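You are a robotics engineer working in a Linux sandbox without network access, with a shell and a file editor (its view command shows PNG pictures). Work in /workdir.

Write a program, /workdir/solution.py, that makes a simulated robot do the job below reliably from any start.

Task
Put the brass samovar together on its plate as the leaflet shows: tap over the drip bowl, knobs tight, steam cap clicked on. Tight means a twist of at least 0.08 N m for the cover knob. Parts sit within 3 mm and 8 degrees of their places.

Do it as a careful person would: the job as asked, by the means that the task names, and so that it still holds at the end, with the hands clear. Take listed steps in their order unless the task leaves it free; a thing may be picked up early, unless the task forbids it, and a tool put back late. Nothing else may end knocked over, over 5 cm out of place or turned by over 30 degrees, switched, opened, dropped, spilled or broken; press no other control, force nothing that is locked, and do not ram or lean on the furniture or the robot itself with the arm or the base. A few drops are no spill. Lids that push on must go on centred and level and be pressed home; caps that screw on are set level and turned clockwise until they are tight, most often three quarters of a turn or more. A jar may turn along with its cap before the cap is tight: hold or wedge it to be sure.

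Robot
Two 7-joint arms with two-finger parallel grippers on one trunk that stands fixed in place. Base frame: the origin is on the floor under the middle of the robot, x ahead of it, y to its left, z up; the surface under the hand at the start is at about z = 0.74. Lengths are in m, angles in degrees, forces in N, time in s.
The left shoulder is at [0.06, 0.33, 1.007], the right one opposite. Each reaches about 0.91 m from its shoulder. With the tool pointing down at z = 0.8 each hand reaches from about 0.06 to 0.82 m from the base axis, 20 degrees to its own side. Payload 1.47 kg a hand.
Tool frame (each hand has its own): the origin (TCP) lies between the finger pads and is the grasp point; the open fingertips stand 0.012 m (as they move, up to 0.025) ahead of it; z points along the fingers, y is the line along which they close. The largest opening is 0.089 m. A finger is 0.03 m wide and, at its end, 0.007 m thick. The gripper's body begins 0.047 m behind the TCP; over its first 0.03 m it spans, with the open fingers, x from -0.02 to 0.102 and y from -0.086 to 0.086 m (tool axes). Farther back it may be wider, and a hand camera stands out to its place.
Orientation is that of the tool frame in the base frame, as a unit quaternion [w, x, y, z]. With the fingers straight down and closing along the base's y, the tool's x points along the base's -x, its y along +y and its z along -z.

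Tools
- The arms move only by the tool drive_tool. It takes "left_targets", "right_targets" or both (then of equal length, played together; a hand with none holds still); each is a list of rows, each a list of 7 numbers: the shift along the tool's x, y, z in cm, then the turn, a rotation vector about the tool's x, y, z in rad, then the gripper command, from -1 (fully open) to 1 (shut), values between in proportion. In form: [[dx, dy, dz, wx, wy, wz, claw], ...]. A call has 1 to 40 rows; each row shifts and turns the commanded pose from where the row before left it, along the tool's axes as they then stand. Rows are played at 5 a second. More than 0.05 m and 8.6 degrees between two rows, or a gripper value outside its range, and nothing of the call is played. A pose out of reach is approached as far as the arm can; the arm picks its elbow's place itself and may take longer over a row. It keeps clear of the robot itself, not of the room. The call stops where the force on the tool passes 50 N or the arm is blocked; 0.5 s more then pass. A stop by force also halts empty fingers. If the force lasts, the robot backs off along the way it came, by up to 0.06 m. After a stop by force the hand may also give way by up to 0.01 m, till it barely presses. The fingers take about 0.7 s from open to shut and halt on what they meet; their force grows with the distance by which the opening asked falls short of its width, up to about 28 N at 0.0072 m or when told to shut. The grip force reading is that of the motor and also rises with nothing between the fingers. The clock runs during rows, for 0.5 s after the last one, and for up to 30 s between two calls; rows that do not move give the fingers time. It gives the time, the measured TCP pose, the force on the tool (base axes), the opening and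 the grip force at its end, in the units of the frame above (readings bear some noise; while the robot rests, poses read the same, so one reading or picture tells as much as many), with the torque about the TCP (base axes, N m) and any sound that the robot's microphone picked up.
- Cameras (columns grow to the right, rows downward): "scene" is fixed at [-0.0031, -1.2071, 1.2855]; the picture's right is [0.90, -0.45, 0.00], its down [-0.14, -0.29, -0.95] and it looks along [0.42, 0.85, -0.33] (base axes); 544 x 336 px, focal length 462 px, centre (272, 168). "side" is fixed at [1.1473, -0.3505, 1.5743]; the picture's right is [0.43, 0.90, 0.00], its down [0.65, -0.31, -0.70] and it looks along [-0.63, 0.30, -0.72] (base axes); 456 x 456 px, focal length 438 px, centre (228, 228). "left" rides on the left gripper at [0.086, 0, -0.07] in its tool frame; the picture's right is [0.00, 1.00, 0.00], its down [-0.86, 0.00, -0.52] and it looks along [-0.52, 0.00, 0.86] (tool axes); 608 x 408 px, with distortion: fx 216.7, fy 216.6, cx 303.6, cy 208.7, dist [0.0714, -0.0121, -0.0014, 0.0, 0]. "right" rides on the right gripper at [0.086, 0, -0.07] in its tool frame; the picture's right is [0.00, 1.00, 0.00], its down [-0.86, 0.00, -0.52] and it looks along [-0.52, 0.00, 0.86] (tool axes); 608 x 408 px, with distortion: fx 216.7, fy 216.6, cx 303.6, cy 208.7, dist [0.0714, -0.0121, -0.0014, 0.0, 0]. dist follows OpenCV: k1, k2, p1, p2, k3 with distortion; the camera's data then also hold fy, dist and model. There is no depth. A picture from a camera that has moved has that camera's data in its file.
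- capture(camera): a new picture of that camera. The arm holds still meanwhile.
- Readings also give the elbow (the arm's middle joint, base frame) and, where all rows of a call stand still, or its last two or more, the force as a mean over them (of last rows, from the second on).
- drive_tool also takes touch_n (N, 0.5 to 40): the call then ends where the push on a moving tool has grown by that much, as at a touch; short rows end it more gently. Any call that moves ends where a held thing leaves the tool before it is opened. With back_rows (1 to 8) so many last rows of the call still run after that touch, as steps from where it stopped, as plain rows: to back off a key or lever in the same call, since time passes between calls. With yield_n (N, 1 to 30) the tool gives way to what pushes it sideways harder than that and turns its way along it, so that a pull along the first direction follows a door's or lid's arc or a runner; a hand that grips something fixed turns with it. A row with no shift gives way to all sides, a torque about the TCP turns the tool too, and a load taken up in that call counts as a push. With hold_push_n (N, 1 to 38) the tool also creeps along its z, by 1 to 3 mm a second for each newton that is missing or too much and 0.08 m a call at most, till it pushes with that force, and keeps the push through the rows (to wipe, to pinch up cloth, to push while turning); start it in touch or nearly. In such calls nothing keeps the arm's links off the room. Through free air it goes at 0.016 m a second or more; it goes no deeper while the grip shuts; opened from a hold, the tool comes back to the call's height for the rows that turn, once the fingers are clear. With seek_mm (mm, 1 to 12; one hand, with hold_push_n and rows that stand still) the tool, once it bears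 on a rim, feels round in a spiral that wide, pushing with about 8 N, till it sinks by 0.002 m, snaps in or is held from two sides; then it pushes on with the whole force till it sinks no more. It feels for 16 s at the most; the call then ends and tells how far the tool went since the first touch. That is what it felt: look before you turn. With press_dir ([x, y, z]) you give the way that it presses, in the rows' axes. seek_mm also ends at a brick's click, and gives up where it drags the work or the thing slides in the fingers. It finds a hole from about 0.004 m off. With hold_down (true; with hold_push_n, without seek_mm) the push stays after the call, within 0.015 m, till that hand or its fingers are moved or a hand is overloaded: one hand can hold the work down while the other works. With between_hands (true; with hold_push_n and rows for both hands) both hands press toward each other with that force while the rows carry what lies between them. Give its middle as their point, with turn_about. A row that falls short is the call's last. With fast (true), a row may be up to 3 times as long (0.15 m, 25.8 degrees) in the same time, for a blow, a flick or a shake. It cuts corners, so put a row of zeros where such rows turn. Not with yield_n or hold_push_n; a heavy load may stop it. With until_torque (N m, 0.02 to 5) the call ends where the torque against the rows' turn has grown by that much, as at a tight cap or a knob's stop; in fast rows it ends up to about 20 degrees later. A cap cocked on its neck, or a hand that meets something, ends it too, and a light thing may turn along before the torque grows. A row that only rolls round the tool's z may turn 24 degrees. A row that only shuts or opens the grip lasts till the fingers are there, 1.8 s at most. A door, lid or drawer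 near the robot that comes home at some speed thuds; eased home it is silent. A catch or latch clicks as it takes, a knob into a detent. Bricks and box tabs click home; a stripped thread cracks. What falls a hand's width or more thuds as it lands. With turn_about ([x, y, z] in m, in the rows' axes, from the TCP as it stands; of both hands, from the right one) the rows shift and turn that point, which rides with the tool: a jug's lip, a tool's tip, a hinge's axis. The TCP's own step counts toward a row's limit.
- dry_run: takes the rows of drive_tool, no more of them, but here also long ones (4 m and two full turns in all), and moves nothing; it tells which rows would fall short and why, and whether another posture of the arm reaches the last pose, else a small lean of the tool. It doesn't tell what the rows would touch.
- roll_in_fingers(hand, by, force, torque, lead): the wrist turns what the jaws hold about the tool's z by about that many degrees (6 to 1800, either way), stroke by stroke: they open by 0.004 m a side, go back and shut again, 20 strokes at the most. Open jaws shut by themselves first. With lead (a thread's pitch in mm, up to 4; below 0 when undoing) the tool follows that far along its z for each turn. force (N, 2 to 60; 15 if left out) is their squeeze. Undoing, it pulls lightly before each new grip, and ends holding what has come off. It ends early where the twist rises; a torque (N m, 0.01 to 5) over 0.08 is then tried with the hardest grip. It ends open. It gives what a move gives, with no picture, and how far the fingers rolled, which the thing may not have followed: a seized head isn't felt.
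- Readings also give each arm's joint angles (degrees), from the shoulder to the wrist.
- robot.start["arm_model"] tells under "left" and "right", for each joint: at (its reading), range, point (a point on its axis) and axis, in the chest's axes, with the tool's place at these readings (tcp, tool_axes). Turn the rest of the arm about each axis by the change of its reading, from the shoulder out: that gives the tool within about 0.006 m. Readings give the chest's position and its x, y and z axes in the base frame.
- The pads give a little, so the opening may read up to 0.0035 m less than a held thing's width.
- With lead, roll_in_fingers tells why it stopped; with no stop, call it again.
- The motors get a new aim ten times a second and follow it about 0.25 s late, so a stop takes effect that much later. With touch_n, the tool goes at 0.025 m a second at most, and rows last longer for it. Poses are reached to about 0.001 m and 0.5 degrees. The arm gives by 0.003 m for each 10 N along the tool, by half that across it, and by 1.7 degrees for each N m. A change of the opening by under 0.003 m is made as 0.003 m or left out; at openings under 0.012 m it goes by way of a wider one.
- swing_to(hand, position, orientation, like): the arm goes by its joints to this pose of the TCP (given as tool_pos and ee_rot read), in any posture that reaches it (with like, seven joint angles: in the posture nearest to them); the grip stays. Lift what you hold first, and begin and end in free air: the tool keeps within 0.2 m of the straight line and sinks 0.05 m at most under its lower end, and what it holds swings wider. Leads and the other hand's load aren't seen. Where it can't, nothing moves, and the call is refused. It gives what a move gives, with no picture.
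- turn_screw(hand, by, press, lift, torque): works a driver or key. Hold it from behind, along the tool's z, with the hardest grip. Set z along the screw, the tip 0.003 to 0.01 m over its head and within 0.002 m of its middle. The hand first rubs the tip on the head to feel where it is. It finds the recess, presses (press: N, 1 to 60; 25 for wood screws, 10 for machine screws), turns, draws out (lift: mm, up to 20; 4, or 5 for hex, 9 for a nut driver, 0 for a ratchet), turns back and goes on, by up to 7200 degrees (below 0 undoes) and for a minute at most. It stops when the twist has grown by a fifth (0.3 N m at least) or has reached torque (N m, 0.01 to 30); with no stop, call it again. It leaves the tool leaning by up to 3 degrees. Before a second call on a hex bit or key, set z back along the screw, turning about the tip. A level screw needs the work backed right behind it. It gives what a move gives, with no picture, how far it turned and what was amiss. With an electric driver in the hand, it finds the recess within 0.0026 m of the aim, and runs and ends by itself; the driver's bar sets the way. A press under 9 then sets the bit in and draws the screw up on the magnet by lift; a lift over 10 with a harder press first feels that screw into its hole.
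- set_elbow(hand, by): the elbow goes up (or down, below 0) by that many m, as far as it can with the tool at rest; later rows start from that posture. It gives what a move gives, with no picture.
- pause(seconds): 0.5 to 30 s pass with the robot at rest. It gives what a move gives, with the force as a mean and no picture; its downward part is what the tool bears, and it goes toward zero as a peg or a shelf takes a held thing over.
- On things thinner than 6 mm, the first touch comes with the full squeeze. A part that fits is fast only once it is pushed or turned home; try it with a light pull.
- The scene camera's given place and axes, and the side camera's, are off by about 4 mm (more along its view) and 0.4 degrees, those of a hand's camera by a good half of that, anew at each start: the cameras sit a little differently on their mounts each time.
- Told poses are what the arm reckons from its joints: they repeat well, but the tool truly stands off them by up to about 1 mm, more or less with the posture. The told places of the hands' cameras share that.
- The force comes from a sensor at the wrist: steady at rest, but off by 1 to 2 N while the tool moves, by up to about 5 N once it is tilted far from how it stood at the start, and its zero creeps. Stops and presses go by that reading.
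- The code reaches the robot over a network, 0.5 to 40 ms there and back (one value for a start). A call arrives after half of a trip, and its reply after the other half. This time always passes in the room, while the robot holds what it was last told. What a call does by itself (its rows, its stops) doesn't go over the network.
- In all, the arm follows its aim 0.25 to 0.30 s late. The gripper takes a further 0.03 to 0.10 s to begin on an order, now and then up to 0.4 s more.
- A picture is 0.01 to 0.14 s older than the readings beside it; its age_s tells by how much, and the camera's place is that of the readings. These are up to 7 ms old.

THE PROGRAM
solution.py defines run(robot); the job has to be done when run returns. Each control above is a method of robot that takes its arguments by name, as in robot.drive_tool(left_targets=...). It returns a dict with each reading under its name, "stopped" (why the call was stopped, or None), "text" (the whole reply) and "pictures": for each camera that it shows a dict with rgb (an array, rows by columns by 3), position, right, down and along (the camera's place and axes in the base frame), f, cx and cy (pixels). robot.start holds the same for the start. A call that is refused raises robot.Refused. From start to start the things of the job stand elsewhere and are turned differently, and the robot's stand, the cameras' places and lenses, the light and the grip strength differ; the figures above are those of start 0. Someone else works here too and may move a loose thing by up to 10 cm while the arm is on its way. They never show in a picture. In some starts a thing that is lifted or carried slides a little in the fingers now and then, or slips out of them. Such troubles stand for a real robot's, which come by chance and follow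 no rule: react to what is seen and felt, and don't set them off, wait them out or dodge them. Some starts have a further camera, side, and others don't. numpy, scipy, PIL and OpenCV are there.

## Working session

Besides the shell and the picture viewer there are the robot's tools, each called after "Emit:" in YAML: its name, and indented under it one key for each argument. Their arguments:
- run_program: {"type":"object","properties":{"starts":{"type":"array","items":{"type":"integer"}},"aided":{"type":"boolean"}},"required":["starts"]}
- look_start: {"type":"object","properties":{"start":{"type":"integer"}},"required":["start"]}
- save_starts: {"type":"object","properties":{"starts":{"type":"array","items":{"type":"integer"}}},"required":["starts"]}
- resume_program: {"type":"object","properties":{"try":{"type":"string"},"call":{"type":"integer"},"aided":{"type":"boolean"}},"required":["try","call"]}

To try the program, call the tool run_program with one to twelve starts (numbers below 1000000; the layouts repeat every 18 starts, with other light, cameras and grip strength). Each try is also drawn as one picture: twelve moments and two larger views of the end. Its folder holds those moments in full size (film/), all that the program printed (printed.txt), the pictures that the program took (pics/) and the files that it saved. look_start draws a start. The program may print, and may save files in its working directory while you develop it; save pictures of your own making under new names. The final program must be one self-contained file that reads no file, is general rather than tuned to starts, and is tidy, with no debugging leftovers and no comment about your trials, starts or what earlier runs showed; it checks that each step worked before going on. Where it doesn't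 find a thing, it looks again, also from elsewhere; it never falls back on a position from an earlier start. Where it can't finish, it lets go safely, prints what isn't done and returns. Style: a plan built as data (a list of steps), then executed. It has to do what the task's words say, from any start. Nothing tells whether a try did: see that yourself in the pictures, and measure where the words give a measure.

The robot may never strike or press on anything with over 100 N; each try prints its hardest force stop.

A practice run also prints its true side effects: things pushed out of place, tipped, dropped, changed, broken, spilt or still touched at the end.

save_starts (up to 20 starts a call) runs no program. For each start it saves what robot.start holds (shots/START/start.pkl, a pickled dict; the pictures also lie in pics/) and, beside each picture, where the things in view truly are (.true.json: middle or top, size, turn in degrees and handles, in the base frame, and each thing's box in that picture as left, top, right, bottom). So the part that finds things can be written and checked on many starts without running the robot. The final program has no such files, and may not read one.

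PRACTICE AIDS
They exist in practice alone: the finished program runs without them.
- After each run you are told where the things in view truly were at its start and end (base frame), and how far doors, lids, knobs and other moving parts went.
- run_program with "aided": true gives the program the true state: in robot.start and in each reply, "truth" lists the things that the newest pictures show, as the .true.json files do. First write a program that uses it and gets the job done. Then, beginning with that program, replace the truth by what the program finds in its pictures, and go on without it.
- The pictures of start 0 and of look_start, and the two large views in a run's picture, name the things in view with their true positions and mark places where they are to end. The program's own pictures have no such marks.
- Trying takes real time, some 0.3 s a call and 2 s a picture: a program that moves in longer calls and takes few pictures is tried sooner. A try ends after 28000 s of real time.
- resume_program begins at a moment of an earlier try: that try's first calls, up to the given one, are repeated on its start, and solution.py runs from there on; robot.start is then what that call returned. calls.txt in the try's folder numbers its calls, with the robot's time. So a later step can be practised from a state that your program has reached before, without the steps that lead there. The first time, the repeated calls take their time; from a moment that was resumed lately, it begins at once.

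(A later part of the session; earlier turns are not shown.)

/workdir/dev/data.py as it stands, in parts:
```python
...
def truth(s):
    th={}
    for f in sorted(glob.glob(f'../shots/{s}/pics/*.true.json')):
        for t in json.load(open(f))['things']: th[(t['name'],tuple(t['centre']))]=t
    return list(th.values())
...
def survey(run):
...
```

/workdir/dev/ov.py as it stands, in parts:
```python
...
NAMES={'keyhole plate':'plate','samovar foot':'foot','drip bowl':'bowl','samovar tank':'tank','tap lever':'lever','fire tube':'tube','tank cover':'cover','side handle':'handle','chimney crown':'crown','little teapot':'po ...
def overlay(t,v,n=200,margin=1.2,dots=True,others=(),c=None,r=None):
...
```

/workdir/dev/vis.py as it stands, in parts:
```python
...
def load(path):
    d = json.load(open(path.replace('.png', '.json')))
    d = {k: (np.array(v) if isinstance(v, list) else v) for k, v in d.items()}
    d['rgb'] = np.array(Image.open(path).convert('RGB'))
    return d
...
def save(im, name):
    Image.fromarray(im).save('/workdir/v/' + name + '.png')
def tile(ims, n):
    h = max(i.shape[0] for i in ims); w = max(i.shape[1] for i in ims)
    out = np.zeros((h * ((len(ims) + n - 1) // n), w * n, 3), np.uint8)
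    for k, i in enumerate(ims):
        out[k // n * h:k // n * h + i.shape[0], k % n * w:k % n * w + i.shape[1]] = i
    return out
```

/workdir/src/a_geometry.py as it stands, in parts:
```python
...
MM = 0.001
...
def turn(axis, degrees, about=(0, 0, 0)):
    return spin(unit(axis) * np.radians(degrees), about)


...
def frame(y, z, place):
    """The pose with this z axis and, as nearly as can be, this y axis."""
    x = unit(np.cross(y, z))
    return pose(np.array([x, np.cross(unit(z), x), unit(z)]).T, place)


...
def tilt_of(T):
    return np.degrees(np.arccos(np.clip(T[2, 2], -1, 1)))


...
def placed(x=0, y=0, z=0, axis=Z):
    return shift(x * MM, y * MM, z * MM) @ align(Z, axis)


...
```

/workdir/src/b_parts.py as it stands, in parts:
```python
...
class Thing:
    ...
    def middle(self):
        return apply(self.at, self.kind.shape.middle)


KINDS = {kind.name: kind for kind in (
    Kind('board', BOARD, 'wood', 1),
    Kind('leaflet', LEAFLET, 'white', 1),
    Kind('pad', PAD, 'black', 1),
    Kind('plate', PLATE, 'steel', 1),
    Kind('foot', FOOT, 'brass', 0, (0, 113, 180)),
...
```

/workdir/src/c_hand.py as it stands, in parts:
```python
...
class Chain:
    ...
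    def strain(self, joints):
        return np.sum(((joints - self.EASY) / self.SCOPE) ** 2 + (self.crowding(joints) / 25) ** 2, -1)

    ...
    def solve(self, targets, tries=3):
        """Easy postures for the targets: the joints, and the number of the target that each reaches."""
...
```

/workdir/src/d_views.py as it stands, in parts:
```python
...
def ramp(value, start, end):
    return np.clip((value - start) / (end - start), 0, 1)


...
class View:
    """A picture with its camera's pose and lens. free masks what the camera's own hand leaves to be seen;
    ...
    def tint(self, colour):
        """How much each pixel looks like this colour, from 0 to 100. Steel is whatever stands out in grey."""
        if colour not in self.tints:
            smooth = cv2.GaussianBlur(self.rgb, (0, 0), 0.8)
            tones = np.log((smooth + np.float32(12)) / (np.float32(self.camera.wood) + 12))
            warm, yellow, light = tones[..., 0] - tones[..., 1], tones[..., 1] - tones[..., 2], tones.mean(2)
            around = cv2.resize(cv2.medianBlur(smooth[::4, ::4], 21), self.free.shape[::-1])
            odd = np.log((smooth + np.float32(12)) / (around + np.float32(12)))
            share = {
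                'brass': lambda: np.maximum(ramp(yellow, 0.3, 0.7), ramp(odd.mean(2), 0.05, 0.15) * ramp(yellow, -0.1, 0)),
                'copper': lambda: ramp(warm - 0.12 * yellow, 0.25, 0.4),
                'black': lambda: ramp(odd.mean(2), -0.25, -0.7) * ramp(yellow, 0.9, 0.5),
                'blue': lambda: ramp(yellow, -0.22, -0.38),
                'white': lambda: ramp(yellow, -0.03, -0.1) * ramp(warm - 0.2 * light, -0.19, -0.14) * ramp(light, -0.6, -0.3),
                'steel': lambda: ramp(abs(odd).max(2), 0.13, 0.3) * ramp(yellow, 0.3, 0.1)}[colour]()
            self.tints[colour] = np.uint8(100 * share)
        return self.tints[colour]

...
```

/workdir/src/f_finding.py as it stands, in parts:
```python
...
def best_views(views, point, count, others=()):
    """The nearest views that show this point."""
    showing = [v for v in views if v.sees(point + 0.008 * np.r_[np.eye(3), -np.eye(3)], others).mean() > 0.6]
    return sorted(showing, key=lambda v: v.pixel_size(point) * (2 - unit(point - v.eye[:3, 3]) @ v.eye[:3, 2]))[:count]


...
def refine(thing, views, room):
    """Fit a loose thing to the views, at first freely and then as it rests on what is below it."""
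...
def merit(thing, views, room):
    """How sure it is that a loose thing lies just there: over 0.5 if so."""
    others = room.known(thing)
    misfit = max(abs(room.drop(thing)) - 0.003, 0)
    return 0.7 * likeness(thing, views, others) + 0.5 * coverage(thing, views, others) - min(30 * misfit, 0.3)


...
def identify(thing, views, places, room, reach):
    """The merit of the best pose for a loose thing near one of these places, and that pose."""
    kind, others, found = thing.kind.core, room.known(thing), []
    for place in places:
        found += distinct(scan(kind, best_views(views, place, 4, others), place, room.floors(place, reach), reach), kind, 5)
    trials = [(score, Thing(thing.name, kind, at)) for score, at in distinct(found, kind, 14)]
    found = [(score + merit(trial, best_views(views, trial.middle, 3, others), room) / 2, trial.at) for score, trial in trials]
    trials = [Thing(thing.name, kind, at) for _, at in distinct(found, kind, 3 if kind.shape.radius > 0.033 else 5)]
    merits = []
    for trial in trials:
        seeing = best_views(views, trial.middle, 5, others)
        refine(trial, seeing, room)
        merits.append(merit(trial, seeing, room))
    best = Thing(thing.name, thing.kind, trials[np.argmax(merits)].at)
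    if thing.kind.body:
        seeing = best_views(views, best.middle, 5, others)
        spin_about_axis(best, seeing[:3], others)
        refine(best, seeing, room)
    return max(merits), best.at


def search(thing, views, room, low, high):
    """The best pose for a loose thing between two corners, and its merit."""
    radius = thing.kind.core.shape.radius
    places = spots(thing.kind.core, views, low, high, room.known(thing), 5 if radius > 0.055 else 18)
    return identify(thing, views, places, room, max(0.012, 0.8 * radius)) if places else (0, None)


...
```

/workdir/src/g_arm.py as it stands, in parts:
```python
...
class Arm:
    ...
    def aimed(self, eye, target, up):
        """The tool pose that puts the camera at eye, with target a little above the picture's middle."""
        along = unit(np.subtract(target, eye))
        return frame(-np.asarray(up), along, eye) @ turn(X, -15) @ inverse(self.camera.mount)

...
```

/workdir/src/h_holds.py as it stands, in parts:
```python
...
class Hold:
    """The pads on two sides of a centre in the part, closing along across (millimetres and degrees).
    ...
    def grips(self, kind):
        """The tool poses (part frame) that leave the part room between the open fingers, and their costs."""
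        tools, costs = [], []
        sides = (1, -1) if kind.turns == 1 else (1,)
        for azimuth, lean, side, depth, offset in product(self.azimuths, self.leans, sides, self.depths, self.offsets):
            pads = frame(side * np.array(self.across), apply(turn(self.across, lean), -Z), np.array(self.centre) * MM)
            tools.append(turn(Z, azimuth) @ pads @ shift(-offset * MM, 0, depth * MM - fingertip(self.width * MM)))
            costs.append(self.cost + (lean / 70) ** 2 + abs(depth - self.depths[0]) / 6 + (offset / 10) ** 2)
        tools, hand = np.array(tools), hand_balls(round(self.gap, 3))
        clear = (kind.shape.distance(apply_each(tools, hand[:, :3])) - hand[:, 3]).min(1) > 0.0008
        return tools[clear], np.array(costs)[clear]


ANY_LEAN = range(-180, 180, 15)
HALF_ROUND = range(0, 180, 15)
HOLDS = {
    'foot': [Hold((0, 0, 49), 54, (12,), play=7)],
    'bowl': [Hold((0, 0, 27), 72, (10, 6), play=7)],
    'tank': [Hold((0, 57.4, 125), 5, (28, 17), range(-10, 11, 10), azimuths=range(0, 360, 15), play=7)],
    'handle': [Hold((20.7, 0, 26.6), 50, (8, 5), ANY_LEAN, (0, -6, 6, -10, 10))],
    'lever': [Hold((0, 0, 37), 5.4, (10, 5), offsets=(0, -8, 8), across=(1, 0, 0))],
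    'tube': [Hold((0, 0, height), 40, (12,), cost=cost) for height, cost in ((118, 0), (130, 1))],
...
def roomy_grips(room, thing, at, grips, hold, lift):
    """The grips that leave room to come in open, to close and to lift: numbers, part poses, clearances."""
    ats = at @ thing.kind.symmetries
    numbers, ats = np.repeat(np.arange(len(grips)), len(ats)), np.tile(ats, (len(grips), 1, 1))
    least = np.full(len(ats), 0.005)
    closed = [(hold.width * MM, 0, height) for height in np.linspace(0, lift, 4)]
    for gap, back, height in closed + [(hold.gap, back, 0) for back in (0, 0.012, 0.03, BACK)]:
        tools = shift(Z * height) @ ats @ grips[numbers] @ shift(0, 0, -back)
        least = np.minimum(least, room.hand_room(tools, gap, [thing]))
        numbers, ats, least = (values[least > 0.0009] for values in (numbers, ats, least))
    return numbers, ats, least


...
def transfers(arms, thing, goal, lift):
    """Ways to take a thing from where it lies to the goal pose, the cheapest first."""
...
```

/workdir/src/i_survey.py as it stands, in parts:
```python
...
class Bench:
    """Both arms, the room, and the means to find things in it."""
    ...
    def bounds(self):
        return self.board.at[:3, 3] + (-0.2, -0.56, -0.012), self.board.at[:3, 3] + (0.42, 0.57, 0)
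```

Emit:
run_program:
  starts: [3,4,6,7,8,9,10,11,15,16]
  aided: true

```text
start 3: the program ran to its end; ended at 56 s after 41 calls; force stops 0; side effects: none; picture: runs/008_start3/film.png
truly, at the start (base frame, m): keyhole plate middle [0.483, 0.13, 0.757], turned -90.0 degrees; samovar foot middle [0.347, 0.301, 0.777], turned 116.0 degrees; drip bowl middle [0.313, 0.411, 0.769], turned -4.0 degrees; samovar tank middle [0.64, 0.378, 0.814], turned 130.0 degrees; tap lever middle [0.384, 0.469, 0.777], turned -170.0 degrees; fire tube middle [0.508, 0.673, 0.759], turned 179.0 degrees; tank cover middle [0.395, -0.055, 0.763], turned -90.0 degrees; side handle middle [0.374, 0.61, 0.745], turned -65.0 degrees; side handle middle [0.549, -0.285, 0.757], turned -165.0 degrees; chimney crown middle [0.516, -0.047, 0.77], turned 69.0 degrees; little teapot middle [0.555, -0.155, 0.786], turned -173.0 degrees; little teapot top middle [0.668, 0.121, 0.761], turned -128.0 degrees; cover knob middle [0.491, -0.346, 0.75], turned -128.0 degrees; cover knob middle [0.426, -0.336, 0.75], turned 47.0 degrees; steam cap middle [0.411, -0.232, 0.76], turned 108.0 degrees; samovar parts board middle [0.48, 0.13, 0.756], turned -90.0 degrees
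truly, at the end (base frame, m): keyhole plate middle [0.483, 0.13, 0.757], turned -90.0 degrees; samovar foot middle [0.347, 0.301, 0.777], turned 116.0 degrees; drip bowl middle [0.313, 0.411, 0.769], turned -4.0 degrees; samovar tank middle [0.64, 0.378, 0.814], turned 130.0 degrees; tap lever middle [0.384, 0.469, 0.777], turned -170.0 degrees; fire tube middle [0.508, 0.673, 0.759], turned 179.0 degrees; tank cover middle [0.395, -0.055, 0.763], turned -90.0 degrees; side handle middle [0.374, 0.61, 0.745], turned -65.0 degrees; side handle middle [0.549, -0.285, 0.757], turned -165.0 degrees; chimney crown middle [0.516, -0.047, 0.77], turned 69.0 degrees; little teapot middle [0.555, -0.155, 0.786], turned -173.0 degrees; little teapot top middle [0.668, 0.121, 0.761], turned -128.0 degrees; cover knob middle [0.491, -0.346, 0.75], turned -128.0 degrees; cover knob middle [0.426, -0.336, 0.75], turned 47.0 degrees; steam cap middle [0.411, -0.232, 0.76], turned 108.0 degrees; churn crank middle [0.23, 0.776, 1.026], turned to 0.0 degrees (shut 0.0, open 360.0)
truly, parts that move: churn crank turns from 0 (shut) to 360 (open) degrees: 0 at the start, 0 to 0 on the way, 0 at the end
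clock 55.8 63.94745945930481

start 4: the program ran to its end; ended at 51 s after 39 calls; force stops 0; side effects: none; picture: runs/008_start4/film.png
truly, at the start (base frame, m): keyhole plate middle [0.633, -0.07, 0.757], turned -90.0 degrees; samovar foot middle [0.622, 0.117, 0.777], turned 77.0 degrees; drip bowl middle [0.463, 0.246, 0.769], turned 30.0 degrees; samovar tank middle [0.801, 0.153, 0.802], turned -80.0 degrees; tap lever middle [0.698, 0.382, 0.765], turned -148.0 degrees; fire tube middle [0.551, 0.394, 0.81], turned -81.0 degrees; tank cover middle [0.545, -0.255, 0.763], turned -90.0 degrees; side handle middle [0.63, 0.369, 0.75], turned 78.0 degrees; side handle middle [0.527, -0.361, 0.757], turned -77.0 degrees; chimney crown middle [0.668, -0.196, 0.77], turned -90.0 degrees; little teapot middle [0.73, -0.355, 0.786], turned -80.0 degrees; little teapot top middle [0.783, -0.229, 0.767], turned 162.0 degrees; cover knob middle [0.522, -0.481, 0.763], turned 22.0 degrees; cover knob middle [0.745, -0.461, 0.763], turned -80.0 degrees; steam cap middle [0.627, -0.41, 0.76], turned 36.0 degrees; samovar parts board middle [0.63, -0.07, 0.756], turned -90.0 degrees
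truly, at the end (base frame, m): keyhole plate middle [0.633, -0.07, 0.757], turned -90.0 degrees; samovar foot middle [0.622, 0.117, 0.777], turned 77.0 degrees; drip bowl middle [0.463, 0.246, 0.769], turned 30.0 degrees; samovar tank middle [0.801, 0.153, 0.802], turned -80.0 degrees; tap lever middle [0.698, 0.382, 0.765], turned -148.0 degrees; fire tube middle [0.551, 0.394, 0.81], turned -81.0 degrees; tank cover middle [0.545, -0.255, 0.763], turned -90.0 degrees; side handle middle [0.63, 0.369, 0.75], turned 78.0 degrees; side handle middle [0.527, -0.361, 0.757], turned -77.0 degrees; chimney crown middle [0.668, -0.196, 0.77], turned -90.0 degrees; little teapot middle [0.73, -0.355, 0.786], turned -80.0 degrees; little teapot top middle [0.783, -0.229, 0.767], turned 162.0 degrees; cover knob middle [0.522, -0.481, 0.763], turned 22.0 degrees; cover knob middle [0.745, -0.461, 0.763], turned -80.0 degrees; steam cap middle [0.627, -0.41, 0.76], turned 36.0 degrees; churn crank middle [0.38, 0.576, 1.026], turned to 0.0 degrees (shut 0.0, open 360.0)
truly, parts that move: churn crank turns from 0 (shut) to 360 (open) degrees: 0 at the start, 0 to 0 on the way, 0 at the end
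clock 50.7 61.81457877159119

start 6: the program ran to its end; ended at 53 s after 40 calls; force stops 0; side effects: none; picture: runs/008_start6/film.png
truly, at the start (base frame, m): keyhole plate middle [0.433, 0.08, 0.757], turned -90.0 degrees; samovar foot middle [0.322, 0.254, 0.777], turned -60.0 degrees; drip bowl middle [0.287, 0.388, 0.769], turned -23.0 degrees; samovar tank middle [0.631, 0.317, 0.803], turned 168.0 degrees; tap lever middle [0.476, 0.462, 0.777], turned -24.0 degrees; fire tube middle [0.438, 0.552, 0.81], turned 0.0 degrees; tank cover middle [0.313, -0.096, 0.763], turned -17.0 degrees; side handle middle [0.385, 0.514, 0.757], turned -13.0 degrees; side handle middle [0.383, -0.294, 0.757], turned -177.0 degrees; chimney crown middle [0.47, -0.07, 0.77], turned -90.0 degrees; little teapot middle [0.52, -0.2, 0.786], turned -39.0 degrees; little teapot top middle [0.56, -0.06, 0.767], turned -90.0 degrees; cover knob middle [0.374, -0.347, 0.763], turned -58.0 degrees; cover knob middle [0.29, -0.382, 0.75], turned -103.0 degrees; steam cap middle [0.449, -0.403, 0.748], turned -166.0 degrees; samovar parts board middle [0.43, 0.08, 0.756], turned -90.0 degrees
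truly, at the end (base frame, m): keyhole plate middle [0.433, 0.08, 0.757], turned -90.0 degrees; samovar foot middle [0.322, 0.254, 0.777], turned -60.0 degrees; drip bowl middle [0.287, 0.388, 0.769], turned -23.0 degrees; samovar tank middle [0.631, 0.317, 0.803], turned 168.0 degrees; tap lever middle [0.476, 0.462, 0.777], turned -24.0 degrees; fire tube middle [0.438, 0.552, 0.81], turned 0.0 degrees; tank cover middle [0.313, -0.096, 0.763], turned -17.0 degrees; side handle middle [0.385, 0.514, 0.757], turned -13.0 degrees; side handle middle [0.383, -0.294, 0.757], turned -177.0 degrees; chimney crown middle [0.47, -0.07, 0.77], turned -90.0 degrees; little teapot middle [0.52, -0.2, 0.786], turned -39.0 degrees; little teapot top middle [0.56, -0.06, 0.767], turned -90.0 degrees; cover knob middle [0.374, -0.347, 0.763], turned -58.0 degrees; cover knob middle [0.29, -0.382, 0.75], turned -103.0 degrees; steam cap middle [0.449, -0.403, 0.748], turned -166.0 degrees; churn crank middle [0.18, 0.726, 1.026], turned to 0.0 degrees (shut 0.0, open 360.0)
truly, parts that move: churn crank turns from 0 (shut) to 360 (open) degrees: 0 at the start, 0 to 0 on the way, 0 at the end
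clock 52.7 56.20047163963318

start 7: the program ran to its end; ended at 52 s after 39 calls; force stops 0; side effects: none; picture: runs/008_start7/film.png
truly, at the start (base frame, m): keyhole plate middle [0.533, -0.07, 0.757], turned -90.0 degrees; samovar foot middle [0.366, 0.082, 0.777], turned -98.0 degrees; drip bowl middle [0.415, 0.233, 0.769], turned 44.0 degrees; samovar tank middle [0.739, 0.16, 0.802], turned -55.0 degrees; tap lever middle [0.429, 0.393, 0.765], turned -54.0 degrees; fire tube middle [0.591, 0.316, 0.822], turned -26.0 degrees; tank cover middle [0.386, -0.266, 0.763], turned -175.0 degrees; side handle middle [0.497, 0.352, 0.757], turned 15.0 degrees; side handle middle [0.681, -0.365, 0.757], turned 126.0 degrees; chimney crown middle [0.569, -0.236, 0.77], turned -93.0 degrees; little teapot middle [0.638, -0.499, 0.786], turned -180.0 degrees; little teapot top middle [0.687, -0.195, 0.767], turned -170.0 degrees; cover knob middle [0.503, -0.539, 0.75], turned 10.0 degrees; cover knob middle [0.463, -0.49, 0.763], turned 90.0 degrees; steam cap middle [0.507, -0.448, 0.76], turned 169.0 degrees; samovar parts board middle [0.53, -0.07, 0.756], turned -90.0 degrees
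truly, at the end (base frame, m): keyhole plate middle [0.533, -0.07, 0.757], turned -90.0 degrees; samovar foot middle [0.366, 0.082, 0.777], turned -98.0 degrees; drip bowl middle [0.415, 0.233, 0.769], turned 44.0 degrees; samovar tank middle [0.739, 0.16, 0.802], turned -55.0 degrees; tap lever middle [0.429, 0.393, 0.765], turned -54.0 degrees; fire tube middle [0.591, 0.316, 0.822], turned -26.0 degrees; tank cover middle [0.386, -0.266, 0.763], turned -175.0 degrees; side handle middle [0.497, 0.352, 0.757], turned 15.0 degrees; side handle middle [0.681, -0.365, 0.757], turned 126.0 degrees; chimney crown middle [0.569, -0.236, 0.77], turned -93.0 degrees; little teapot middle [0.638, -0.499, 0.786], turned -180.0 degrees; little teapot top middle [0.687, -0.195, 0.767], turned -170.0 degrees; cover knob middle [0.503, -0.539, 0.75], turned 10.0 degrees; cover knob middle [0.463, -0.49, 0.763], turned 90.0 degrees; steam cap middle [0.507, -0.448, 0.76], turned 169.0 degrees; churn crank middle [0.28, 0.576, 1.026], turned to 0.0 degrees (shut 0.0, open 360.0)
truly, parts that move: churn crank turns from 0 (shut) to 360 (open) degrees: 0 at the start, 0 to 0 on the way, 0 at the end
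clock 52.1 63.836925983428955

start 8: the program ran to its end; ended at 53 s after 39 calls; force stops 0; side effects: none; picture: runs/008_start8/film.png
truly, at the start (base frame, m): keyhole plate middle [0.583, 0.03, 0.757], turned -90.0 degrees; samovar foot middle [0.463, 0.181, 0.777], turned 75.0 degrees; drip bowl middle [0.47, 0.305, 0.769], turned -90.0 degrees; samovar tank middle [0.73, 0.242, 0.814], turned -36.0 degrees; tap lever middle [0.636, 0.436, 0.777], turned 100.0 degrees; fire tube middle [0.629, 0.553, 0.76], turned 0.0 degrees; tank cover middle [0.495, -0.155, 0.763], turned -90.0 degrees; side handle middle [0.484, 0.458, 0.757], turned 22.0 degrees; side handle middle [0.475, -0.386, 0.757], turned 62.0 degrees; chimney crown middle [0.618, -0.154, 0.77], turned 149.0 degrees; little teapot middle [0.653, -0.36, 0.786], turned 143.0 degrees; little teapot top middle [0.801, 0.065, 0.755], turned -108.0 degrees; cover knob middle [0.698, -0.235, 0.762], turned 144.0 degrees; cover knob middle [0.594, -0.227, 0.762], turned 15.0 degrees; steam cap middle [0.463, -0.24, 0.76], turned -2.0 degrees; samovar parts board middle [0.58, 0.03, 0.756], turned -90.0 degrees
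truly, at the end (base frame, m): keyhole plate middle [0.583, 0.03, 0.757], turned -90.0 degrees; samovar foot middle [0.463, 0.181, 0.777], turned 75.0 degrees; drip bowl middle [0.47, 0.305, 0.769], turned -90.0 degrees; samovar tank middle [0.73, 0.242, 0.814], turned -36.0 degrees; tap lever middle [0.636, 0.436, 0.777], turned 100.0 degrees; fire tube middle [0.629, 0.553, 0.76], turned 0.0 degrees; tank cover middle [0.495, -0.155, 0.763], turned -90.0 degrees; side handle middle [0.484, 0.458, 0.757], turned 22.0 degrees; side handle middle [0.475, -0.386, 0.757], turned 62.0 degrees; chimney crown middle [0.618, -0.154, 0.77], turned 149.0 degrees; little teapot middle [0.653, -0.36, 0.786], turned 143.0 degrees; little teapot top middle [0.801, 0.065, 0.755], turned -108.0 degrees; cover knob middle [0.698, -0.235, 0.762], turned 144.0 degrees; cover knob middle [0.594, -0.227, 0.762], turned 15.0 degrees; steam cap middle [0.463, -0.24, 0.76], turned -2.0 degrees; churn crank middle [0.33, 0.676, 1.026], turned to 0.0 degrees (shut 0.0, open 360.0)
truly, parts that move: churn crank turns from 0 (shut) to 360 (open) degrees: 0 at the start, 0 to 0 on the way, 0 at the end
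clock 53.3 61.21984100341797

start 9: the program ran to its end; ended at 51 s after 39 calls; force stops 0; side effects: none; picture: runs/008_start9/film.png
truly, at the start (base frame, m): keyhole plate middle [0.583, 0.13, 0.757], turned -90.0 degrees; samovar foot middle [0.555, 0.288, 0.777], turned -84.0 degrees; drip bowl middle [0.423, 0.375, 0.769], turned -165.0 degrees; samovar tank middle [0.814, 0.414, 0.802], turned 120.0 degrees; tap lever middle [0.535, 0.591, 0.765], turned -85.0 degrees; fire tube middle [0.659, 0.482, 0.822], turned -37.0 degrees; tank cover middle [0.495, -0.055, 0.763], turned -90.0 degrees; side handle middle [0.562, 0.42, 0.757], turned -111.0 degrees; side handle middle [0.586, -0.309, 0.755], turned -151.0 degrees; chimney crown middle [0.417, 0.072, 0.77], turned 165.0 degrees; little teapot middle [0.718, -0.195, 0.786], turned -90.0 degrees; little teapot top middle [0.71, -0.01, 0.767], turned -90.0 degrees; cover knob middle [0.482, -0.277, 0.762], turned 54.0 degrees; cover knob middle [0.468, -0.326, 0.75], turned 89.0 degrees; steam cap middle [0.672, -0.309, 0.76], turned 2.0 degrees; samovar parts board middle [0.58, 0.13, 0.756], turned -90.0 degrees
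truly, at the end (base frame, m): keyhole plate middle [0.583, 0.13, 0.757], turned -90.0 degrees; samovar foot middle [0.555, 0.288, 0.777], turned -84.0 degrees; drip bowl middle [0.423, 0.375, 0.769], turned -165.0 degrees; samovar tank middle [0.814, 0.414, 0.802], turned 120.0 degrees; tap lever middle [0.535, 0.591, 0.765], turned -85.0 degrees; fire tube middle [0.659, 0.482, 0.822], turned -37.0 degrees; tank cover middle [0.495, -0.055, 0.763], turned -90.0 degrees; side handle middle [0.562, 0.42, 0.757], turned -111.0 degrees; side handle middle [0.586, -0.309, 0.755], turned -151.0 degrees; chimney crown middle [0.417, 0.072, 0.77], turned 165.0 degrees; little teapot middle [0.718, -0.195, 0.786], turned -90.0 degrees; little teapot top middle [0.71, -0.01, 0.767], turned -90.0 degrees; cover knob middle [0.482, -0.277, 0.762], turned 54.0 degrees; cover knob middle [0.468, -0.326, 0.75], turned 89.0 degrees; steam cap middle [0.672, -0.309, 0.76], turned 2.0 degrees; churn crank middle [0.33, 0.776, 1.026], turned to 0.0 degrees (shut 0.0, open 360.0)
truly, parts that move: churn crank turns from 0 (shut) to 360 (open) degrees: 0 at the start, 0 to 0 on the way, 0 at the end
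clock 50.5 59.80958557128906

start 10: the program ran to its end; ended at 50 s after 39 calls; force stops 0; side effects: none; picture: runs/008_start10/film.png
truly, at the start (base frame, m): keyhole plate middle [0.583, -0.02, 0.757], turned -90.0 degrees; samovar foot middle [0.48, 0.14, 0.777], turned -90.0 degrees; drip bowl middle [0.429, 0.244, 0.769], turned -176.0 degrees; samovar tank middle [0.7, 0.235, 0.814], turned -96.0 degrees; tap lever middle [0.513, 0.457, 0.765], turned -21.0 degrees; fire tube middle [0.568, 0.417, 0.822], turned 174.0 degrees; tank cover middle [0.495, -0.205, 0.763], turned -90.0 degrees; side handle middle [0.65, 0.386, 0.766], turned 108.0 degrees; side handle middle [0.586, -0.414, 0.768], turned 127.0 degrees; chimney crown middle [0.62, -0.17, 0.77], turned -90.0 degrees; little teapot middle [0.67, -0.274, 0.786], turned 167.0 degrees; little teapot top middle [0.71, -0.16, 0.767], turned -90.0 degrees; cover knob middle [0.502, -0.437, 0.763], turned 74.0 degrees; cover knob middle [0.66, -0.379, 0.763], turned -47.0 degrees; steam cap middle [0.687, -0.418, 0.76], turned 30.0 degrees; samovar parts board middle [0.58, -0.02, 0.756], turned -90.0 degrees
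truly, at the end (base frame, m): keyhole plate middle [0.583, -0.02, 0.757], turned -90.0 degrees; samovar foot middle [0.48, 0.14, 0.777], turned -90.0 degrees; drip bowl middle [0.429, 0.244, 0.769], turned -176.0 degrees; samovar tank middle [0.7, 0.235, 0.814], turned -96.0 degrees; tap lever middle [0.513, 0.457, 0.765], turned -21.0 degrees; fire tube middle [0.568, 0.417, 0.822], turned 174.0 degrees; tank cover middle [0.495, -0.205, 0.763], turned -90.0 degrees; side handle middle [0.65, 0.386, 0.766], turned 108.0 degrees; side handle middle [0.586, -0.414, 0.768], turned 127.0 degrees; chimney crown middle [0.62, -0.17, 0.77], turned -90.0 degrees; little teapot middle [0.67, -0.274, 0.786], turned 167.0 degrees; little teapot top middle [0.71, -0.16, 0.767], turned -90.0 degrees; cover knob middle [0.502, -0.437, 0.763], turned 74.0 degrees; cover knob middle [0.66, -0.379, 0.763], turned -47.0 degrees; steam cap middle [0.687, -0.418, 0.76], turned 30.0 degrees; churn crank middle [0.33, 0.626, 1.026], turned to 0.0 degrees (shut 0.0, open 360.0)
truly, parts that move: churn crank turns from 0 (shut) to 360 (open) degrees: 0 at the start, 0 to 0 on the way, 0 at the end
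clock 49.6 58.231887340545654

start 11: the program ran to its end; ended at 50 s after 40 calls; force stops 0; side effects: none; picture: runs/008_start11/film.png
truly, at the start (base frame, m): keyhole plate middle [0.489, -0.022, 0.757], turned -90.0 degrees; samovar foot middle [0.386, 0.138, 0.777], turned -90.0 degrees; drip bowl middle [0.337, 0.261, 0.769], turned -109.0 degrees; samovar tank middle [0.693, 0.173, 0.802], turned -13.0 degrees; tap lever middle [0.45, 0.339, 0.777], turned 148.0 degrees; fire tube middle [0.54, 0.364, 0.822], turned 24.0 degrees; tank cover middle [0.341, -0.201, 0.763], turned 23.0 degrees; side handle middle [0.468, 0.42, 0.756], turned 10.0 degrees; side handle middle [0.347, -0.403, 0.757], turned -179.0 degrees; chimney crown middle [0.474, -0.16, 0.77], turned -103.0 degrees; little teapot middle [0.533, -0.503, 0.774], turned -14.0 degrees; little teapot top middle [0.616, -0.162, 0.767], turned -90.0 degrees; cover knob middle [0.476, -0.368, 0.763], turned 138.0 degrees; cover knob middle [0.431, -0.371, 0.763], turned -80.0 degrees; steam cap middle [0.571, -0.41, 0.76], turned -119.0 degrees; samovar parts board middle [0.486, -0.022, 0.756], turned -90.0 degrees
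truly, at the end (base frame, m): keyhole plate middle [0.489, -0.022, 0.757], turned -90.0 degrees; samovar foot middle [0.386, 0.138, 0.777], turned -90.0 degrees; drip bowl middle [0.337, 0.261, 0.769], turned -109.0 degrees; samovar tank middle [0.693, 0.173, 0.802], turned -13.0 degrees; tap lever middle [0.45, 0.339, 0.777], turned 148.0 degrees; fire tube middle [0.54, 0.364, 0.822], turned 24.0 degrees; tank cover middle [0.341, -0.201, 0.763], turned 23.0 degrees; side handle middle [0.468, 0.42, 0.756], turned 10.0 degrees; side handle middle [0.347, -0.403, 0.757], turned -179.0 degrees; chimney crown middle [0.474, -0.16, 0.77], turned -103.0 degrees; little teapot middle [0.533, -0.503, 0.774], turned -14.0 degrees; little teapot top middle [0.616, -0.162, 0.767], turned -90.0 degrees; cover knob middle [0.476, -0.368, 0.763], turned 138.0 degrees; cover knob middle [0.431, -0.371, 0.763], turned -80.0 degrees; steam cap middle [0.571, -0.41, 0.76], turned -119.0 degrees; churn crank middle [0.23, 0.626, 1.026], turned to 0.0 degrees (shut 0.0, open 360.0)
truly, parts that move: churn crank turns from 0 (shut) to 360 (open) degrees: 0 at the start, 0 to 0 on the way, 0 at the end
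clock 50.0 58.72298765182495

start 15: the program ran to its end; ended at 49 s after 39 calls; force stops 0; side effects: none; picture: runs/008_start15/film.png
truly, at the start (base frame, m): keyhole plate middle [0.568, 0.083, 0.757], turned -90.0 degrees; samovar foot middle [0.569, 0.261, 0.777], turned -95.0 degrees; drip bowl middle [0.424, 0.353, 0.769], turned 83.0 degrees; samovar tank middle [0.766, 0.275, 0.802], turned 176.0 degrees; tap lever middle [0.512, 0.512, 0.777], turned 82.0 degrees; fire tube middle [0.652, 0.413, 0.822], turned -35.0 degrees; tank cover middle [0.429, -0.113, 0.763], turned -111.0 degrees; side handle middle [0.573, 0.523, 0.75], turned 104.0 degrees; side handle middle [0.512, -0.396, 0.745], turned -10.0 degrees; chimney crown middle [0.604, -0.067, 0.77], turned -90.0 degrees; little teapot middle [0.662, -0.276, 0.786], turned -71.0 degrees; little teapot top middle [0.722, -0.132, 0.767], turned -74.0 degrees; cover knob middle [0.565, -0.393, 0.751], turned -79.0 degrees; cover knob middle [0.57, -0.213, 0.763], turned 105.0 degrees; steam cap middle [0.49, -0.282, 0.76], turned 159.0 degrees; samovar parts board middle [0.564, 0.083, 0.756], turned -90.0 degrees
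truly, at the end (base frame, m): keyhole plate middle [0.568, 0.083, 0.757], turned -90.0 degrees; samovar foot middle [0.569, 0.261, 0.777], turned -95.0 degrees; drip bowl middle [0.424, 0.353, 0.769], turned 83.0 degrees; samovar tank middle [0.766, 0.275, 0.802], turned 176.0 degrees; tap lever middle [0.512, 0.512, 0.777], turned 82.0 degrees; fire tube middle [0.652, 0.413, 0.822], turned -35.0 degrees; tank cover middle [0.429, -0.113, 0.763], turned -111.0 degrees; side handle middle [0.573, 0.523, 0.75], turned 104.0 degrees; side handle middle [0.512, -0.396, 0.745], turned -10.0 degrees; chimney crown middle [0.604, -0.067, 0.77], turned -90.0 degrees; little teapot middle [0.662, -0.276, 0.786], turned -71.0 degrees; little teapot top middle [0.722, -0.132, 0.767], turned -74.0 degrees; cover knob middle [0.565, -0.393, 0.751], turned -79.0 degrees; cover knob middle [0.57, -0.213, 0.763], turned 105.0 degrees; steam cap middle [0.49, -0.282, 0.76], turned 159.0 degrees; churn crank middle [0.33, 0.726, 1.026], turned to 0.0 degrees (shut 0.0, open 360.0)
truly, parts that move: churn crank turns from 0 (shut) to 360 (open) degrees: 0 at the start, 0 to 0 on the way, 0 at the end
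clock 48.7 54.0802903175354

start 16: the program ran to its end; ended at 49 s after 38 calls; force stops 0; side effects: none; picture: runs/008_start16/film.png
truly, at the start (base frame, m): keyhole plate middle [0.478, -0.078, 0.757], turned -89.0 degrees; samovar foot middle [0.335, 0.117, 0.777], turned -20.0 degrees; drip bowl middle [0.473, 0.164, 0.769], turned -111.0 degrees; samovar tank middle [0.694, 0.114, 0.802], turned 175.0 degrees; tap lever middle [0.392, 0.317, 0.777], turned 179.0 degrees; fire tube middle [0.383, 0.41, 0.81], turned 168.0 degrees; tank cover middle [0.372, -0.264, 0.763], turned 167.0 degrees; side handle middle [0.544, 0.355, 0.757], turned -11.0 degrees; side handle middle [0.466, -0.501, 0.757], turned -79.0 degrees; chimney crown middle [0.518, -0.227, 0.77], turned -89.0 degrees; little teapot middle [0.593, -0.439, 0.786], turned -90.0 degrees; little teapot top middle [0.596, -0.245, 0.767], turned -95.0 degrees; cover knob middle [0.468, -0.431, 0.762], turned 140.0 degrees; cover knob middle [0.353, -0.488, 0.762], turned 36.0 degrees; steam cap middle [0.636, -0.342, 0.76], turned -99.0 degrees; samovar parts board middle [0.475, -0.078, 0.756], turned -89.0 degrees
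truly, at the end (base frame, m): keyhole plate middle [0.478, -0.078, 0.757], turned -89.0 degrees; samovar foot middle [0.335, 0.117, 0.777], turned -20.0 degrees; drip bowl middle [0.473, 0.164, 0.769], turned -111.0 degrees; samovar tank middle [0.694, 0.114, 0.802], turned 175.0 degrees; tap lever middle [0.392, 0.317, 0.777], turned 179.0 degrees; fire tube middle [0.383, 0.41, 0.81], turned 168.0 degrees; tank cover middle [0.372, -0.264, 0.763], turned 167.0 degrees; side handle middle [0.544, 0.355, 0.757], turned -11.0 degrees; side handle middle [0.466, -0.501, 0.757], turned -79.0 degrees; chimney crown middle [0.518, -0.227, 0.77], turned -89.0 degrees; little teapot middle [0.593, -0.439, 0.786], turned -90.0 degrees; little teapot top middle [0.596, -0.245, 0.767], turned -95.0 degrees; cover knob middle [0.468, -0.431, 0.762], turned 140.0 degrees; cover knob middle [0.353, -0.488, 0.762], turned 36.0 degrees; steam cap middle [0.636, -0.342, 0.76], turned -99.0 degrees; churn crank middle [0.23, 0.576, 1.026], turned to 0.0 degrees (shut 0.0, open 360.0)
truly, parts that move: churn crank turns from 0 (shut) to 360 (open) degrees: 0 at the start, 0 to 0 on the way, 0 at the end
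clock 48.9 60.572107791900635
```

```bash
cd /workdir; cat >> dev/ov.py <<'E'
class Fake:
    Refused=KeyError
    def __init__(s,n): s.start=pickle.load(open(f'../shots/{n%18}/start.pkl','rb'))
def unpack(D,B):
    V=[]
    for d in D:
        v=View.__new__(View); v.__dict__.update(d); a=B.arms[d['hand']=='right']; a.camera.__dict__.update(d['camera']); v.camera=a.camera
        v.fingers=[Thing('finger',KINDS['pad'],f) for f in d['fingers']]; V.append(v)
    return V
def bench(run):
    n=int(run.split('start')[1]); B=Bench(Fake(n)); D,ats,rests,rd=pickle.load(open(f'../runs/{run}/survey.pkl','rb'))
    for t,a in zip(B.room.things,ats): t.at=a
    for a,r in zip(B.arms,rests): a.rest=r
    B.link.readings=rd; B.room.clutter=0; B.room.counter=B.board.at[1,3]+.6
    return B,unpack(D,B)
def layout(n):
    run=[r for r in sorted(os.listdir('../runs')) if r[:3] in('007','008') and r.endswith(f'start{n}') and os.path.exists(f'../runs/{r}/poses.pkl')][-1]
    B=Bench(Fake(n)); P=pickle.load(open(f'../runs/{run}/poses.pkl','rb'))
    for k,a in P: [t for t in B.room.things if t.kind.name==k and t.at is None][0].at=a
    B.room.clutter=0; B.room.counter=B.board.at[1,3]+.6; m=B.board.at[:3,3]; B.link.readings=dict(B.link.readings)
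    for a in B.arms:
        q,w=a.chain.solve(a.aimed((0.3,0.38*a.outward,1.25),m+(0.05,0.1*a.outward,0),X)[None],10); a.rest=q[np.argmin(a.chain.strain(q))]
        B.link.readings[a.side+'_joint angles']=a.rest
    return B
E
cd dev; cat > d5.py <<'E'
from ov import *
import sys
for n in map(int,sys.argv[2].split(',')):
    run=f'{sys.argv[1]}_start{n}'; B,V=bench(run); th=truth(n%18); t0=time.time(); line=f'{n}:'
    for x in B.loose:
        k=x.kind.name; m,x.at=search(x,V,B.room,*B.bounds())
        if x.at is None: line+=f' {k} NONE |'; continue
        t=min([t for t in th if NAMES.get(t['name'])==k],key=lambda t:np.linalg.norm(x.middle-t['centre']))
        e=np.linalg.norm(x.middle-t['centre'])*1000; dt=tilt_of(x.at)-t['tilt']
        line+=f" {k} {m:.2f}"+(f" !{e:.1f}mm {dt:.0f}d" if e>2.5 or abs(dt)>5 else '')
    pickle.dump([(t.kind.name,t.at) for t in B.room.things if t.at is not None],open(f'../runs/{run}/poses.pkl','wb')); print(line,f't{time.time()-t0:.0f}',flush=True)
E
(python3 d5.py 008 3,4,6,7,8 > a.txt &  python3 d5.py 008 9,10,11,15,16 > b.txt; wait); cat a.txt b.txt
cat > p1.py <<'E'
from ov import *
import sys
ST=[('foot','plate',placed(0,0,3.6),12),('bowl','plate',placed(-110,0,3.6),12),('tank','foot',placed(0,0,38),20),
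('handle','tank',placed(0,65.5,84.5)@turn(Z,90),30),('handle','tank',placed(0,-65.5,84.5)@turn(Z,-90),30),('lever','tank',placed(-89,0,40),26),
('tube','tank',placed(0,0,14),120),('cover','tank',placed(0,0,120),45),('cap','cover',placed(-43.3,0,9.5),16),('knob','cover',placed(0,46.5,9.3),19),('knob','cover',placed(0,-46.5,9.3),19),
('crown','tube',placed(0,0,128),20),('pot','crown',placed(0,0,26),18),('lid','pot',placed(0,0,61),15)]
if __name__=='__main__':
  for n in map(int,sys.argv[1].split(',')):
    B=layout(n); done={'plate':B.plate}; left=list(B.loose); line=f'{n}:'; t0=time.time()
    for k,on,off,lift in ST:
        goal=done[on].at@off; best=[]
        for t in [t for t in left if t.kind.name==k]:
            f=transfers(B.arms,t,goal,lift*MM); best.append((f[0].cost if f else 99,t,f))
        c,t,f=min(best,key=lambda b:b[0])
        if f:
            p=f[0]; line+=f' {k}:{p.arm.side[0]}{c:.0f}({180-tilt_of(p.at@p.grip):.0f},{180-tilt_of(goal@p.grip):.0f})' if c>9 or len(sys.argv)>2 else ''
        else: line+=f' {k}:NONE(tilt{tilt_of(t.at):.0f})'
        t.at=goal; left.remove(t); done[k]=t
    print(line,f't{time.time()-t0:.0f}',flush=True)
E
python3 p1.py 0 v
```

```text
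3: tank 0.93 pot 0.62 tube 0.56 !4.2mm -1d cover 0.75 foot 0.81 bowl 0.75 crown 0.67 lid 0.68 handle 0.90 handle 0.59 lever 0.57 knob 0.86 knob 0.85 cap 0.65 t57
4: tank 0.93 pot 0.65 tube 0.79 cover 0.69 foot 0.80 bowl 0.80 crown 0.68 lid 0.64 handle 0.67 handle 0.59 lever 0.71 knob 0.86 knob 0.81 cap 0.64 t52
6: tank 0.96 pot 0.65 tube 0.83 cover 0.76 foot 0.81 bowl 0.80 crown 0.65 lid 0.64 handle 0.71 handle 0.69 lever 0.64 knob 0.90 knob 0.77 cap 0.65 !780.4mm 45d t45
7: tank 0.97 pot 0.64 tube 0.90 cover 0.75 foot 0.84 bowl 0.78 crown 0.71 lid 0.69 handle 0.82 handle 0.60 lever 0.59 knob 0.80 knob 0.78 cap 0.44 !643.5mm 32d t54
8: tank 0.85 pot 0.59 tube 0.83 cover 0.79 foot 0.79 bowl 0.75 crown 0.70 lid 0.63 handle 0.78 handle 0.66 lever 0.49 knob 0.92 knob 0.91 cap 0.66 !2.0mm 8d t50
9: tank 0.94 pot 0.72 tube 0.95 cover 0.69 foot 0.80 bowl 0.75 crown 0.72 lid 0.69 handle 0.79 handle 0.69 lever 0.60 knob 0.80 knob 0.79 cap 0.53 !490.4mm 48d t61
10: tank 0.85 pot 0.68 tube 0.88 cover 0.78 foot 0.79 bowl 0.80 crown 0.70 lid 0.63 handle 0.67 !2.7mm -6d handle 0.62 lever 0.63 knob 0.79 knob 0.75 cap 0.63 t50
11: tank 0.97 pot 0.81 tube 0.91 cover 0.70 foot 0.81 bowl 0.80 crown 0.63 lid 0.67 handle 0.80 handle 0.60 lever 0.45 knob 0.83 knob 0.82 cap 0.55 t50
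15: tank 0.91 pot 0.58 tube 0.93 cover 0.71 foot 0.79 bowl 0.79 crown 0.57 lid 0.61 handle 0.77 handle 0.58 lever 0.48 knob 0.84 knob 0.79 cap 0.62 !654.4mm 30d t52
16: tank 0.99 pot 0.70 tube 0.78 cover 0.70 foot 0.81 bowl 0.78 crown 0.66 lid 0.66 handle 0.83 handle 0.73 lever 0.48 knob 0.84 knob 0.78 cap 0.50 t52
0: foot:r3(0,0) bowl:r4(15,15) tank:l3(0,0) handle:NONE(tilt43) handle:NONE(tilt43) lever:NONE(tilt0) tube:l7(30,60) cover:l3(1,0) cap:r8(0,90) knob:r6(30,60) knob:r8(15,90) crown:r3(30,30) pot:r3(20,20) lid:r4(30,30) t24
```

```bash
cd /workdir/dev; cat > tmp.py <<'E'
from p1 import *
B=layout(0); done={'plate':B.plate}
for k,on,off,lift in ST[:6]:
    goal=done[on].at@off; t=[t for t in B.loose if t.kind.name==k][-1]
    if k in('handle','lever'):
        h=HOLDS[k][0]; g,c=h.grips(t.kind); a=roomy_grips(B.room,t,goal,g,h,lift*MM); b=roomy_grips(B.room,t,t.at,g,h,.04)
        ln=lambda ids:sorted({int(round(np.degrees(np.arctan2(g[i,0 if k=='handle' else 1,2],-g[i,2,2])))) for i in ids})
        print(k,len(g),ln(range(len(g))),'\n leave',ln(a[0]),'\n take',ln(b[0]),np.round(t.at[:3,:3],2).tolist())
    else: t.at=goal; done[k]=t
ims=[]
for n in(6,7,9,15):
    B,V=bench(f'008_start{n}'); x=layout(n).loose[-1]; c=[t for t in truth(n) if t['name']=='steam cap'][0]['centre']
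    ims+=[overlay(x,v,n=160,margin=3) for v in best_views(V,x.middle,2)]+[overlay(x,v,n=160,c=np.array(c),r=.04,dots=False) for v in best_views(V,np.array(c),2)]
save(tile(ims,8),'o1')
E
python3 tmp.py
```

```text
handle 480 [-165, -150, -135, -120, -105, -90, -75, -60, -45, -30, -15, 0, 15, 30, 45, 60, 75, 90, 105, 120, 135, 150, 165, 180] 
 leave [-105, -90, -75, -60, -45, -30, -15, 0, 15, 30, 45] 
 take [] [[-0.33, 0.89, -0.31], [-0.65, -0.46, -0.6], [-0.68, 0.0, 0.73]]
handle 480 [-165, -150, -135, -120, -105, -90, -75, -60, -45, -30, -15, 0, 15, 30, 45, 60, 75, 90, 105, 120, 135, 150, 165, 180] 
 leave [-90, -75, -60, -45, -30, -15, 0, 15, 30, 45] 
 take [] [[-0.33, 0.89, -0.31], [-0.65, -0.46, -0.6], [-0.68, 0.0, 0.73]]
lever 58 [-90, -75, -60, -45, -30, -15, 0, 15, 30, 45, 60, 75, 90] 
 leave [90] 
 take [-45, -30, -15, 0, 15, 30, 45, 60, 75] [[-0.12, -0.99, 0.0], [0.99, -0.12, -0.0], [0.0, 0.0, 1.0]]
```

View /workdir/v/o1.png

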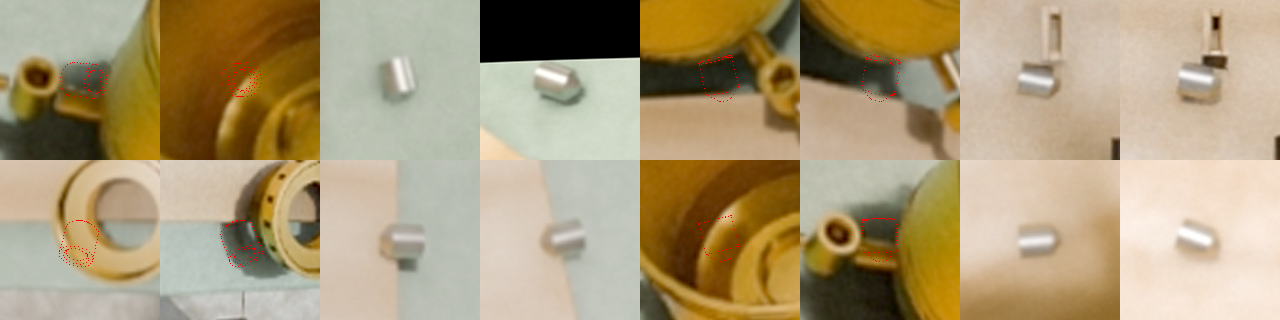

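```bash
cd /workdir; python3 - <<'E'
p='src/d_views.py'; s=open(p).read()
s=s.replace("ramp(abs(odd).max(2), 0.13, 0.3) * ramp(yellow, 0.3, 0.1)}","ramp(abs(odd).max(2), 0.1, 0.25) * ramp(yellow, 0.2, 0.05) * ramp(light, -1, -0.6)}")
open(p,'w').write(s)
p='src/f_finding.py'; s=open(p).read()
s=s.replace("merit(trial, best_views(views, trial.middle, 3, others), room) / 2","merit(trial, best_views(views, trial.middle, 3), room) / 2")
s=s.replace('''        seeing = best_views(views, trial.middle, 5, others)
        refine(trial, seeing, room)
        merits.append(merit(trial, seeing, room))''','''        refine(trial, best_views(views, trial.middle, 5, others), room)
        merits.append(merit(trial, best_views(views, trial.middle, 5), room))''')
open(p,'w').write(s)
p='src/h_holds.py'; s=open(p).read()
s=s.replace("(8, 5), ANY_LEAN, (0, -6, 6, -10, 10))","(7, 4.5, 2.5), range(-180, 180, 5), (0, -6, 6, -11, 11), play=4)").replace("ANY_LEAN = range(-180, 180, 15)\n","")
s=s.replace("[Hold((0, 0, 37), 5.4, (10, 5), offsets=(0, -8, 8), across=(1, 0, 0))]","[Hold((0, 0, 39), 5.4, (8, 3), offsets=(0, -8, 8), across=(1, 0, 0), play=3.5)]")
s=s.replace("(lean / 70) ** 2","(lean / 45) ** 2")
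s=s.replace('''    ats = at @ thing.kind.symmetries
''','''    if not thing.kind.turns and 1 < tilt_of(at) < 179:
        at = frame(np.cross(Z, at[:3, 2]), at[:3, 2], at[:3, 3])
    ats = at @ thing.kind.symmetries
''')
open(p,'w').write(s)
p='dev/p1.py'; s=open(p).read()
s=s.replace(",('lever','tank',placed(-89,0,40),26)","").replace("('handle','tank',placed(0,65.5","('lever','tank',placed(-89,0,48),18),('handle','tank',placed(0,65.5")
s=s.replace("c>9","c>11").replace("(tilt{tilt_of(t.at):.0f})","(tilt{tilt_of(t.at):.0f} {t.middle[0]:.2f},{t.middle[1]:.2f} z{t.middle[2]:.3f})")
open(p,'w').write(s)
E
cd dev; (python3 d5.py 008 6,7 > a.txt &  python3 d5.py 008 9,15 > b.txt; wait); cat a.txt b.txt | sed 's/tank.*knob//'; (python3 p1.py 0,1,2,3,4,5,6,7,8 > a.txt &  python3 p1.py 9,10,11,12,13,14,15,16,17 > b.txt; wait); cat a.txt b.txt
```

```text
6:  0.77 cap 0.55 t51
7:  0.78 cap 0.42 !4.9mm 0d t53
9:  0.79 cap 0.50 t51
15:  0.79 cap 0.60 t49
0: lever:NONE(tilt0 0.57,0.44 z0.765) handle:NONE(tilt43 0.51,0.36 z0.756) t23
1: lever:NONE(tilt0 0.64,0.46 z0.776) handle:NONE(tilt44 0.47,0.44 z0.756) handle:NONE(tilt158 0.48,-0.43 z0.754) knob:NONE(tilt90 0.53,-0.38 z0.761) t20
2: tank:NONE(tilt44 0.86,0.15 z0.791) lever:NONE(tilt0 0.58,0.26 z0.776) handle:NONE(tilt63 0.61,0.38 z0.750) t18
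3: lever:NONE(tilt0 0.38,0.47 z0.777) tube:NONE(tilt89 0.51,0.67 z0.755) t19
4: tank:NONE(tilt0 0.80,0.15 z0.802) lever:NONE(tilt0 0.70,0.38 z0.765) handle:NONE(tilt65 0.63,0.37 z0.751) t19
5: lever:NONE(tilt0 0.58,0.42 z0.776) cap:NONE(tilt90 0.41,-0.37 z0.759) t21
6: lever:NONE(tilt0 0.48,0.46 z0.777) handle:NONE(tilt44 0.39,0.51 z0.756) cap:r12(0,90) t20
7: lever:NONE(tilt0 0.43,0.39 z0.765) handle:NONE(tilt44 0.50,0.35 z0.757) cap:NONE(tilt90 0.51,-0.44 z0.760) t19
8: lever:NONE(tilt0 0.64,0.44 z0.777) t19
9: lever:NONE(tilt0 0.54,0.59 z0.765) handle:NONE(tilt59 0.59,-0.31 z0.755) t25
10: lever:NONE(tilt0 0.51,0.46 z0.765) handle:NONE(tilt158 0.65,0.39 z0.765) t20
11: lever:NONE(tilt0 0.45,0.34 z0.777) handle:NONE(tilt43 0.35,-0.40 z0.756) handle:NONE(tilt58 0.47,0.42 z0.755) t19
12: lever:NONE(tilt95 0.53,0.40 z0.762) t20
13: tank:NONE(tilt44 0.75,0.08 z0.791) lever:NONE(tilt0 0.57,0.36 z0.775) handle:NONE(tilt66 0.50,0.36 z0.750) cap:r11(0,90) t20
14: lever:NONE(tilt0 0.44,0.45 z0.776) handle:NONE(tilt159 0.57,-0.39 z0.764) handle:NONE(tilt63 0.57,0.47 z0.749) t20
15: lever:NONE(tilt0 0.51,0.51 z0.776) handle:NONE(tilt64 0.57,0.52 z0.750) t19
16: lever:NONE(tilt0 0.39,0.32 z0.776) handle:NONE(tilt43 0.54,0.35 z0.756) t19
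17: tank:NONE(tilt0 0.86,0.21 z0.802) lever:NONE(tilt0 0.57,0.41 z0.776) handle:NONE(tilt161 0.65,0.50 z0.754) handle:NONE(tilt160 0.66,-0.49 z0.753) t18
```

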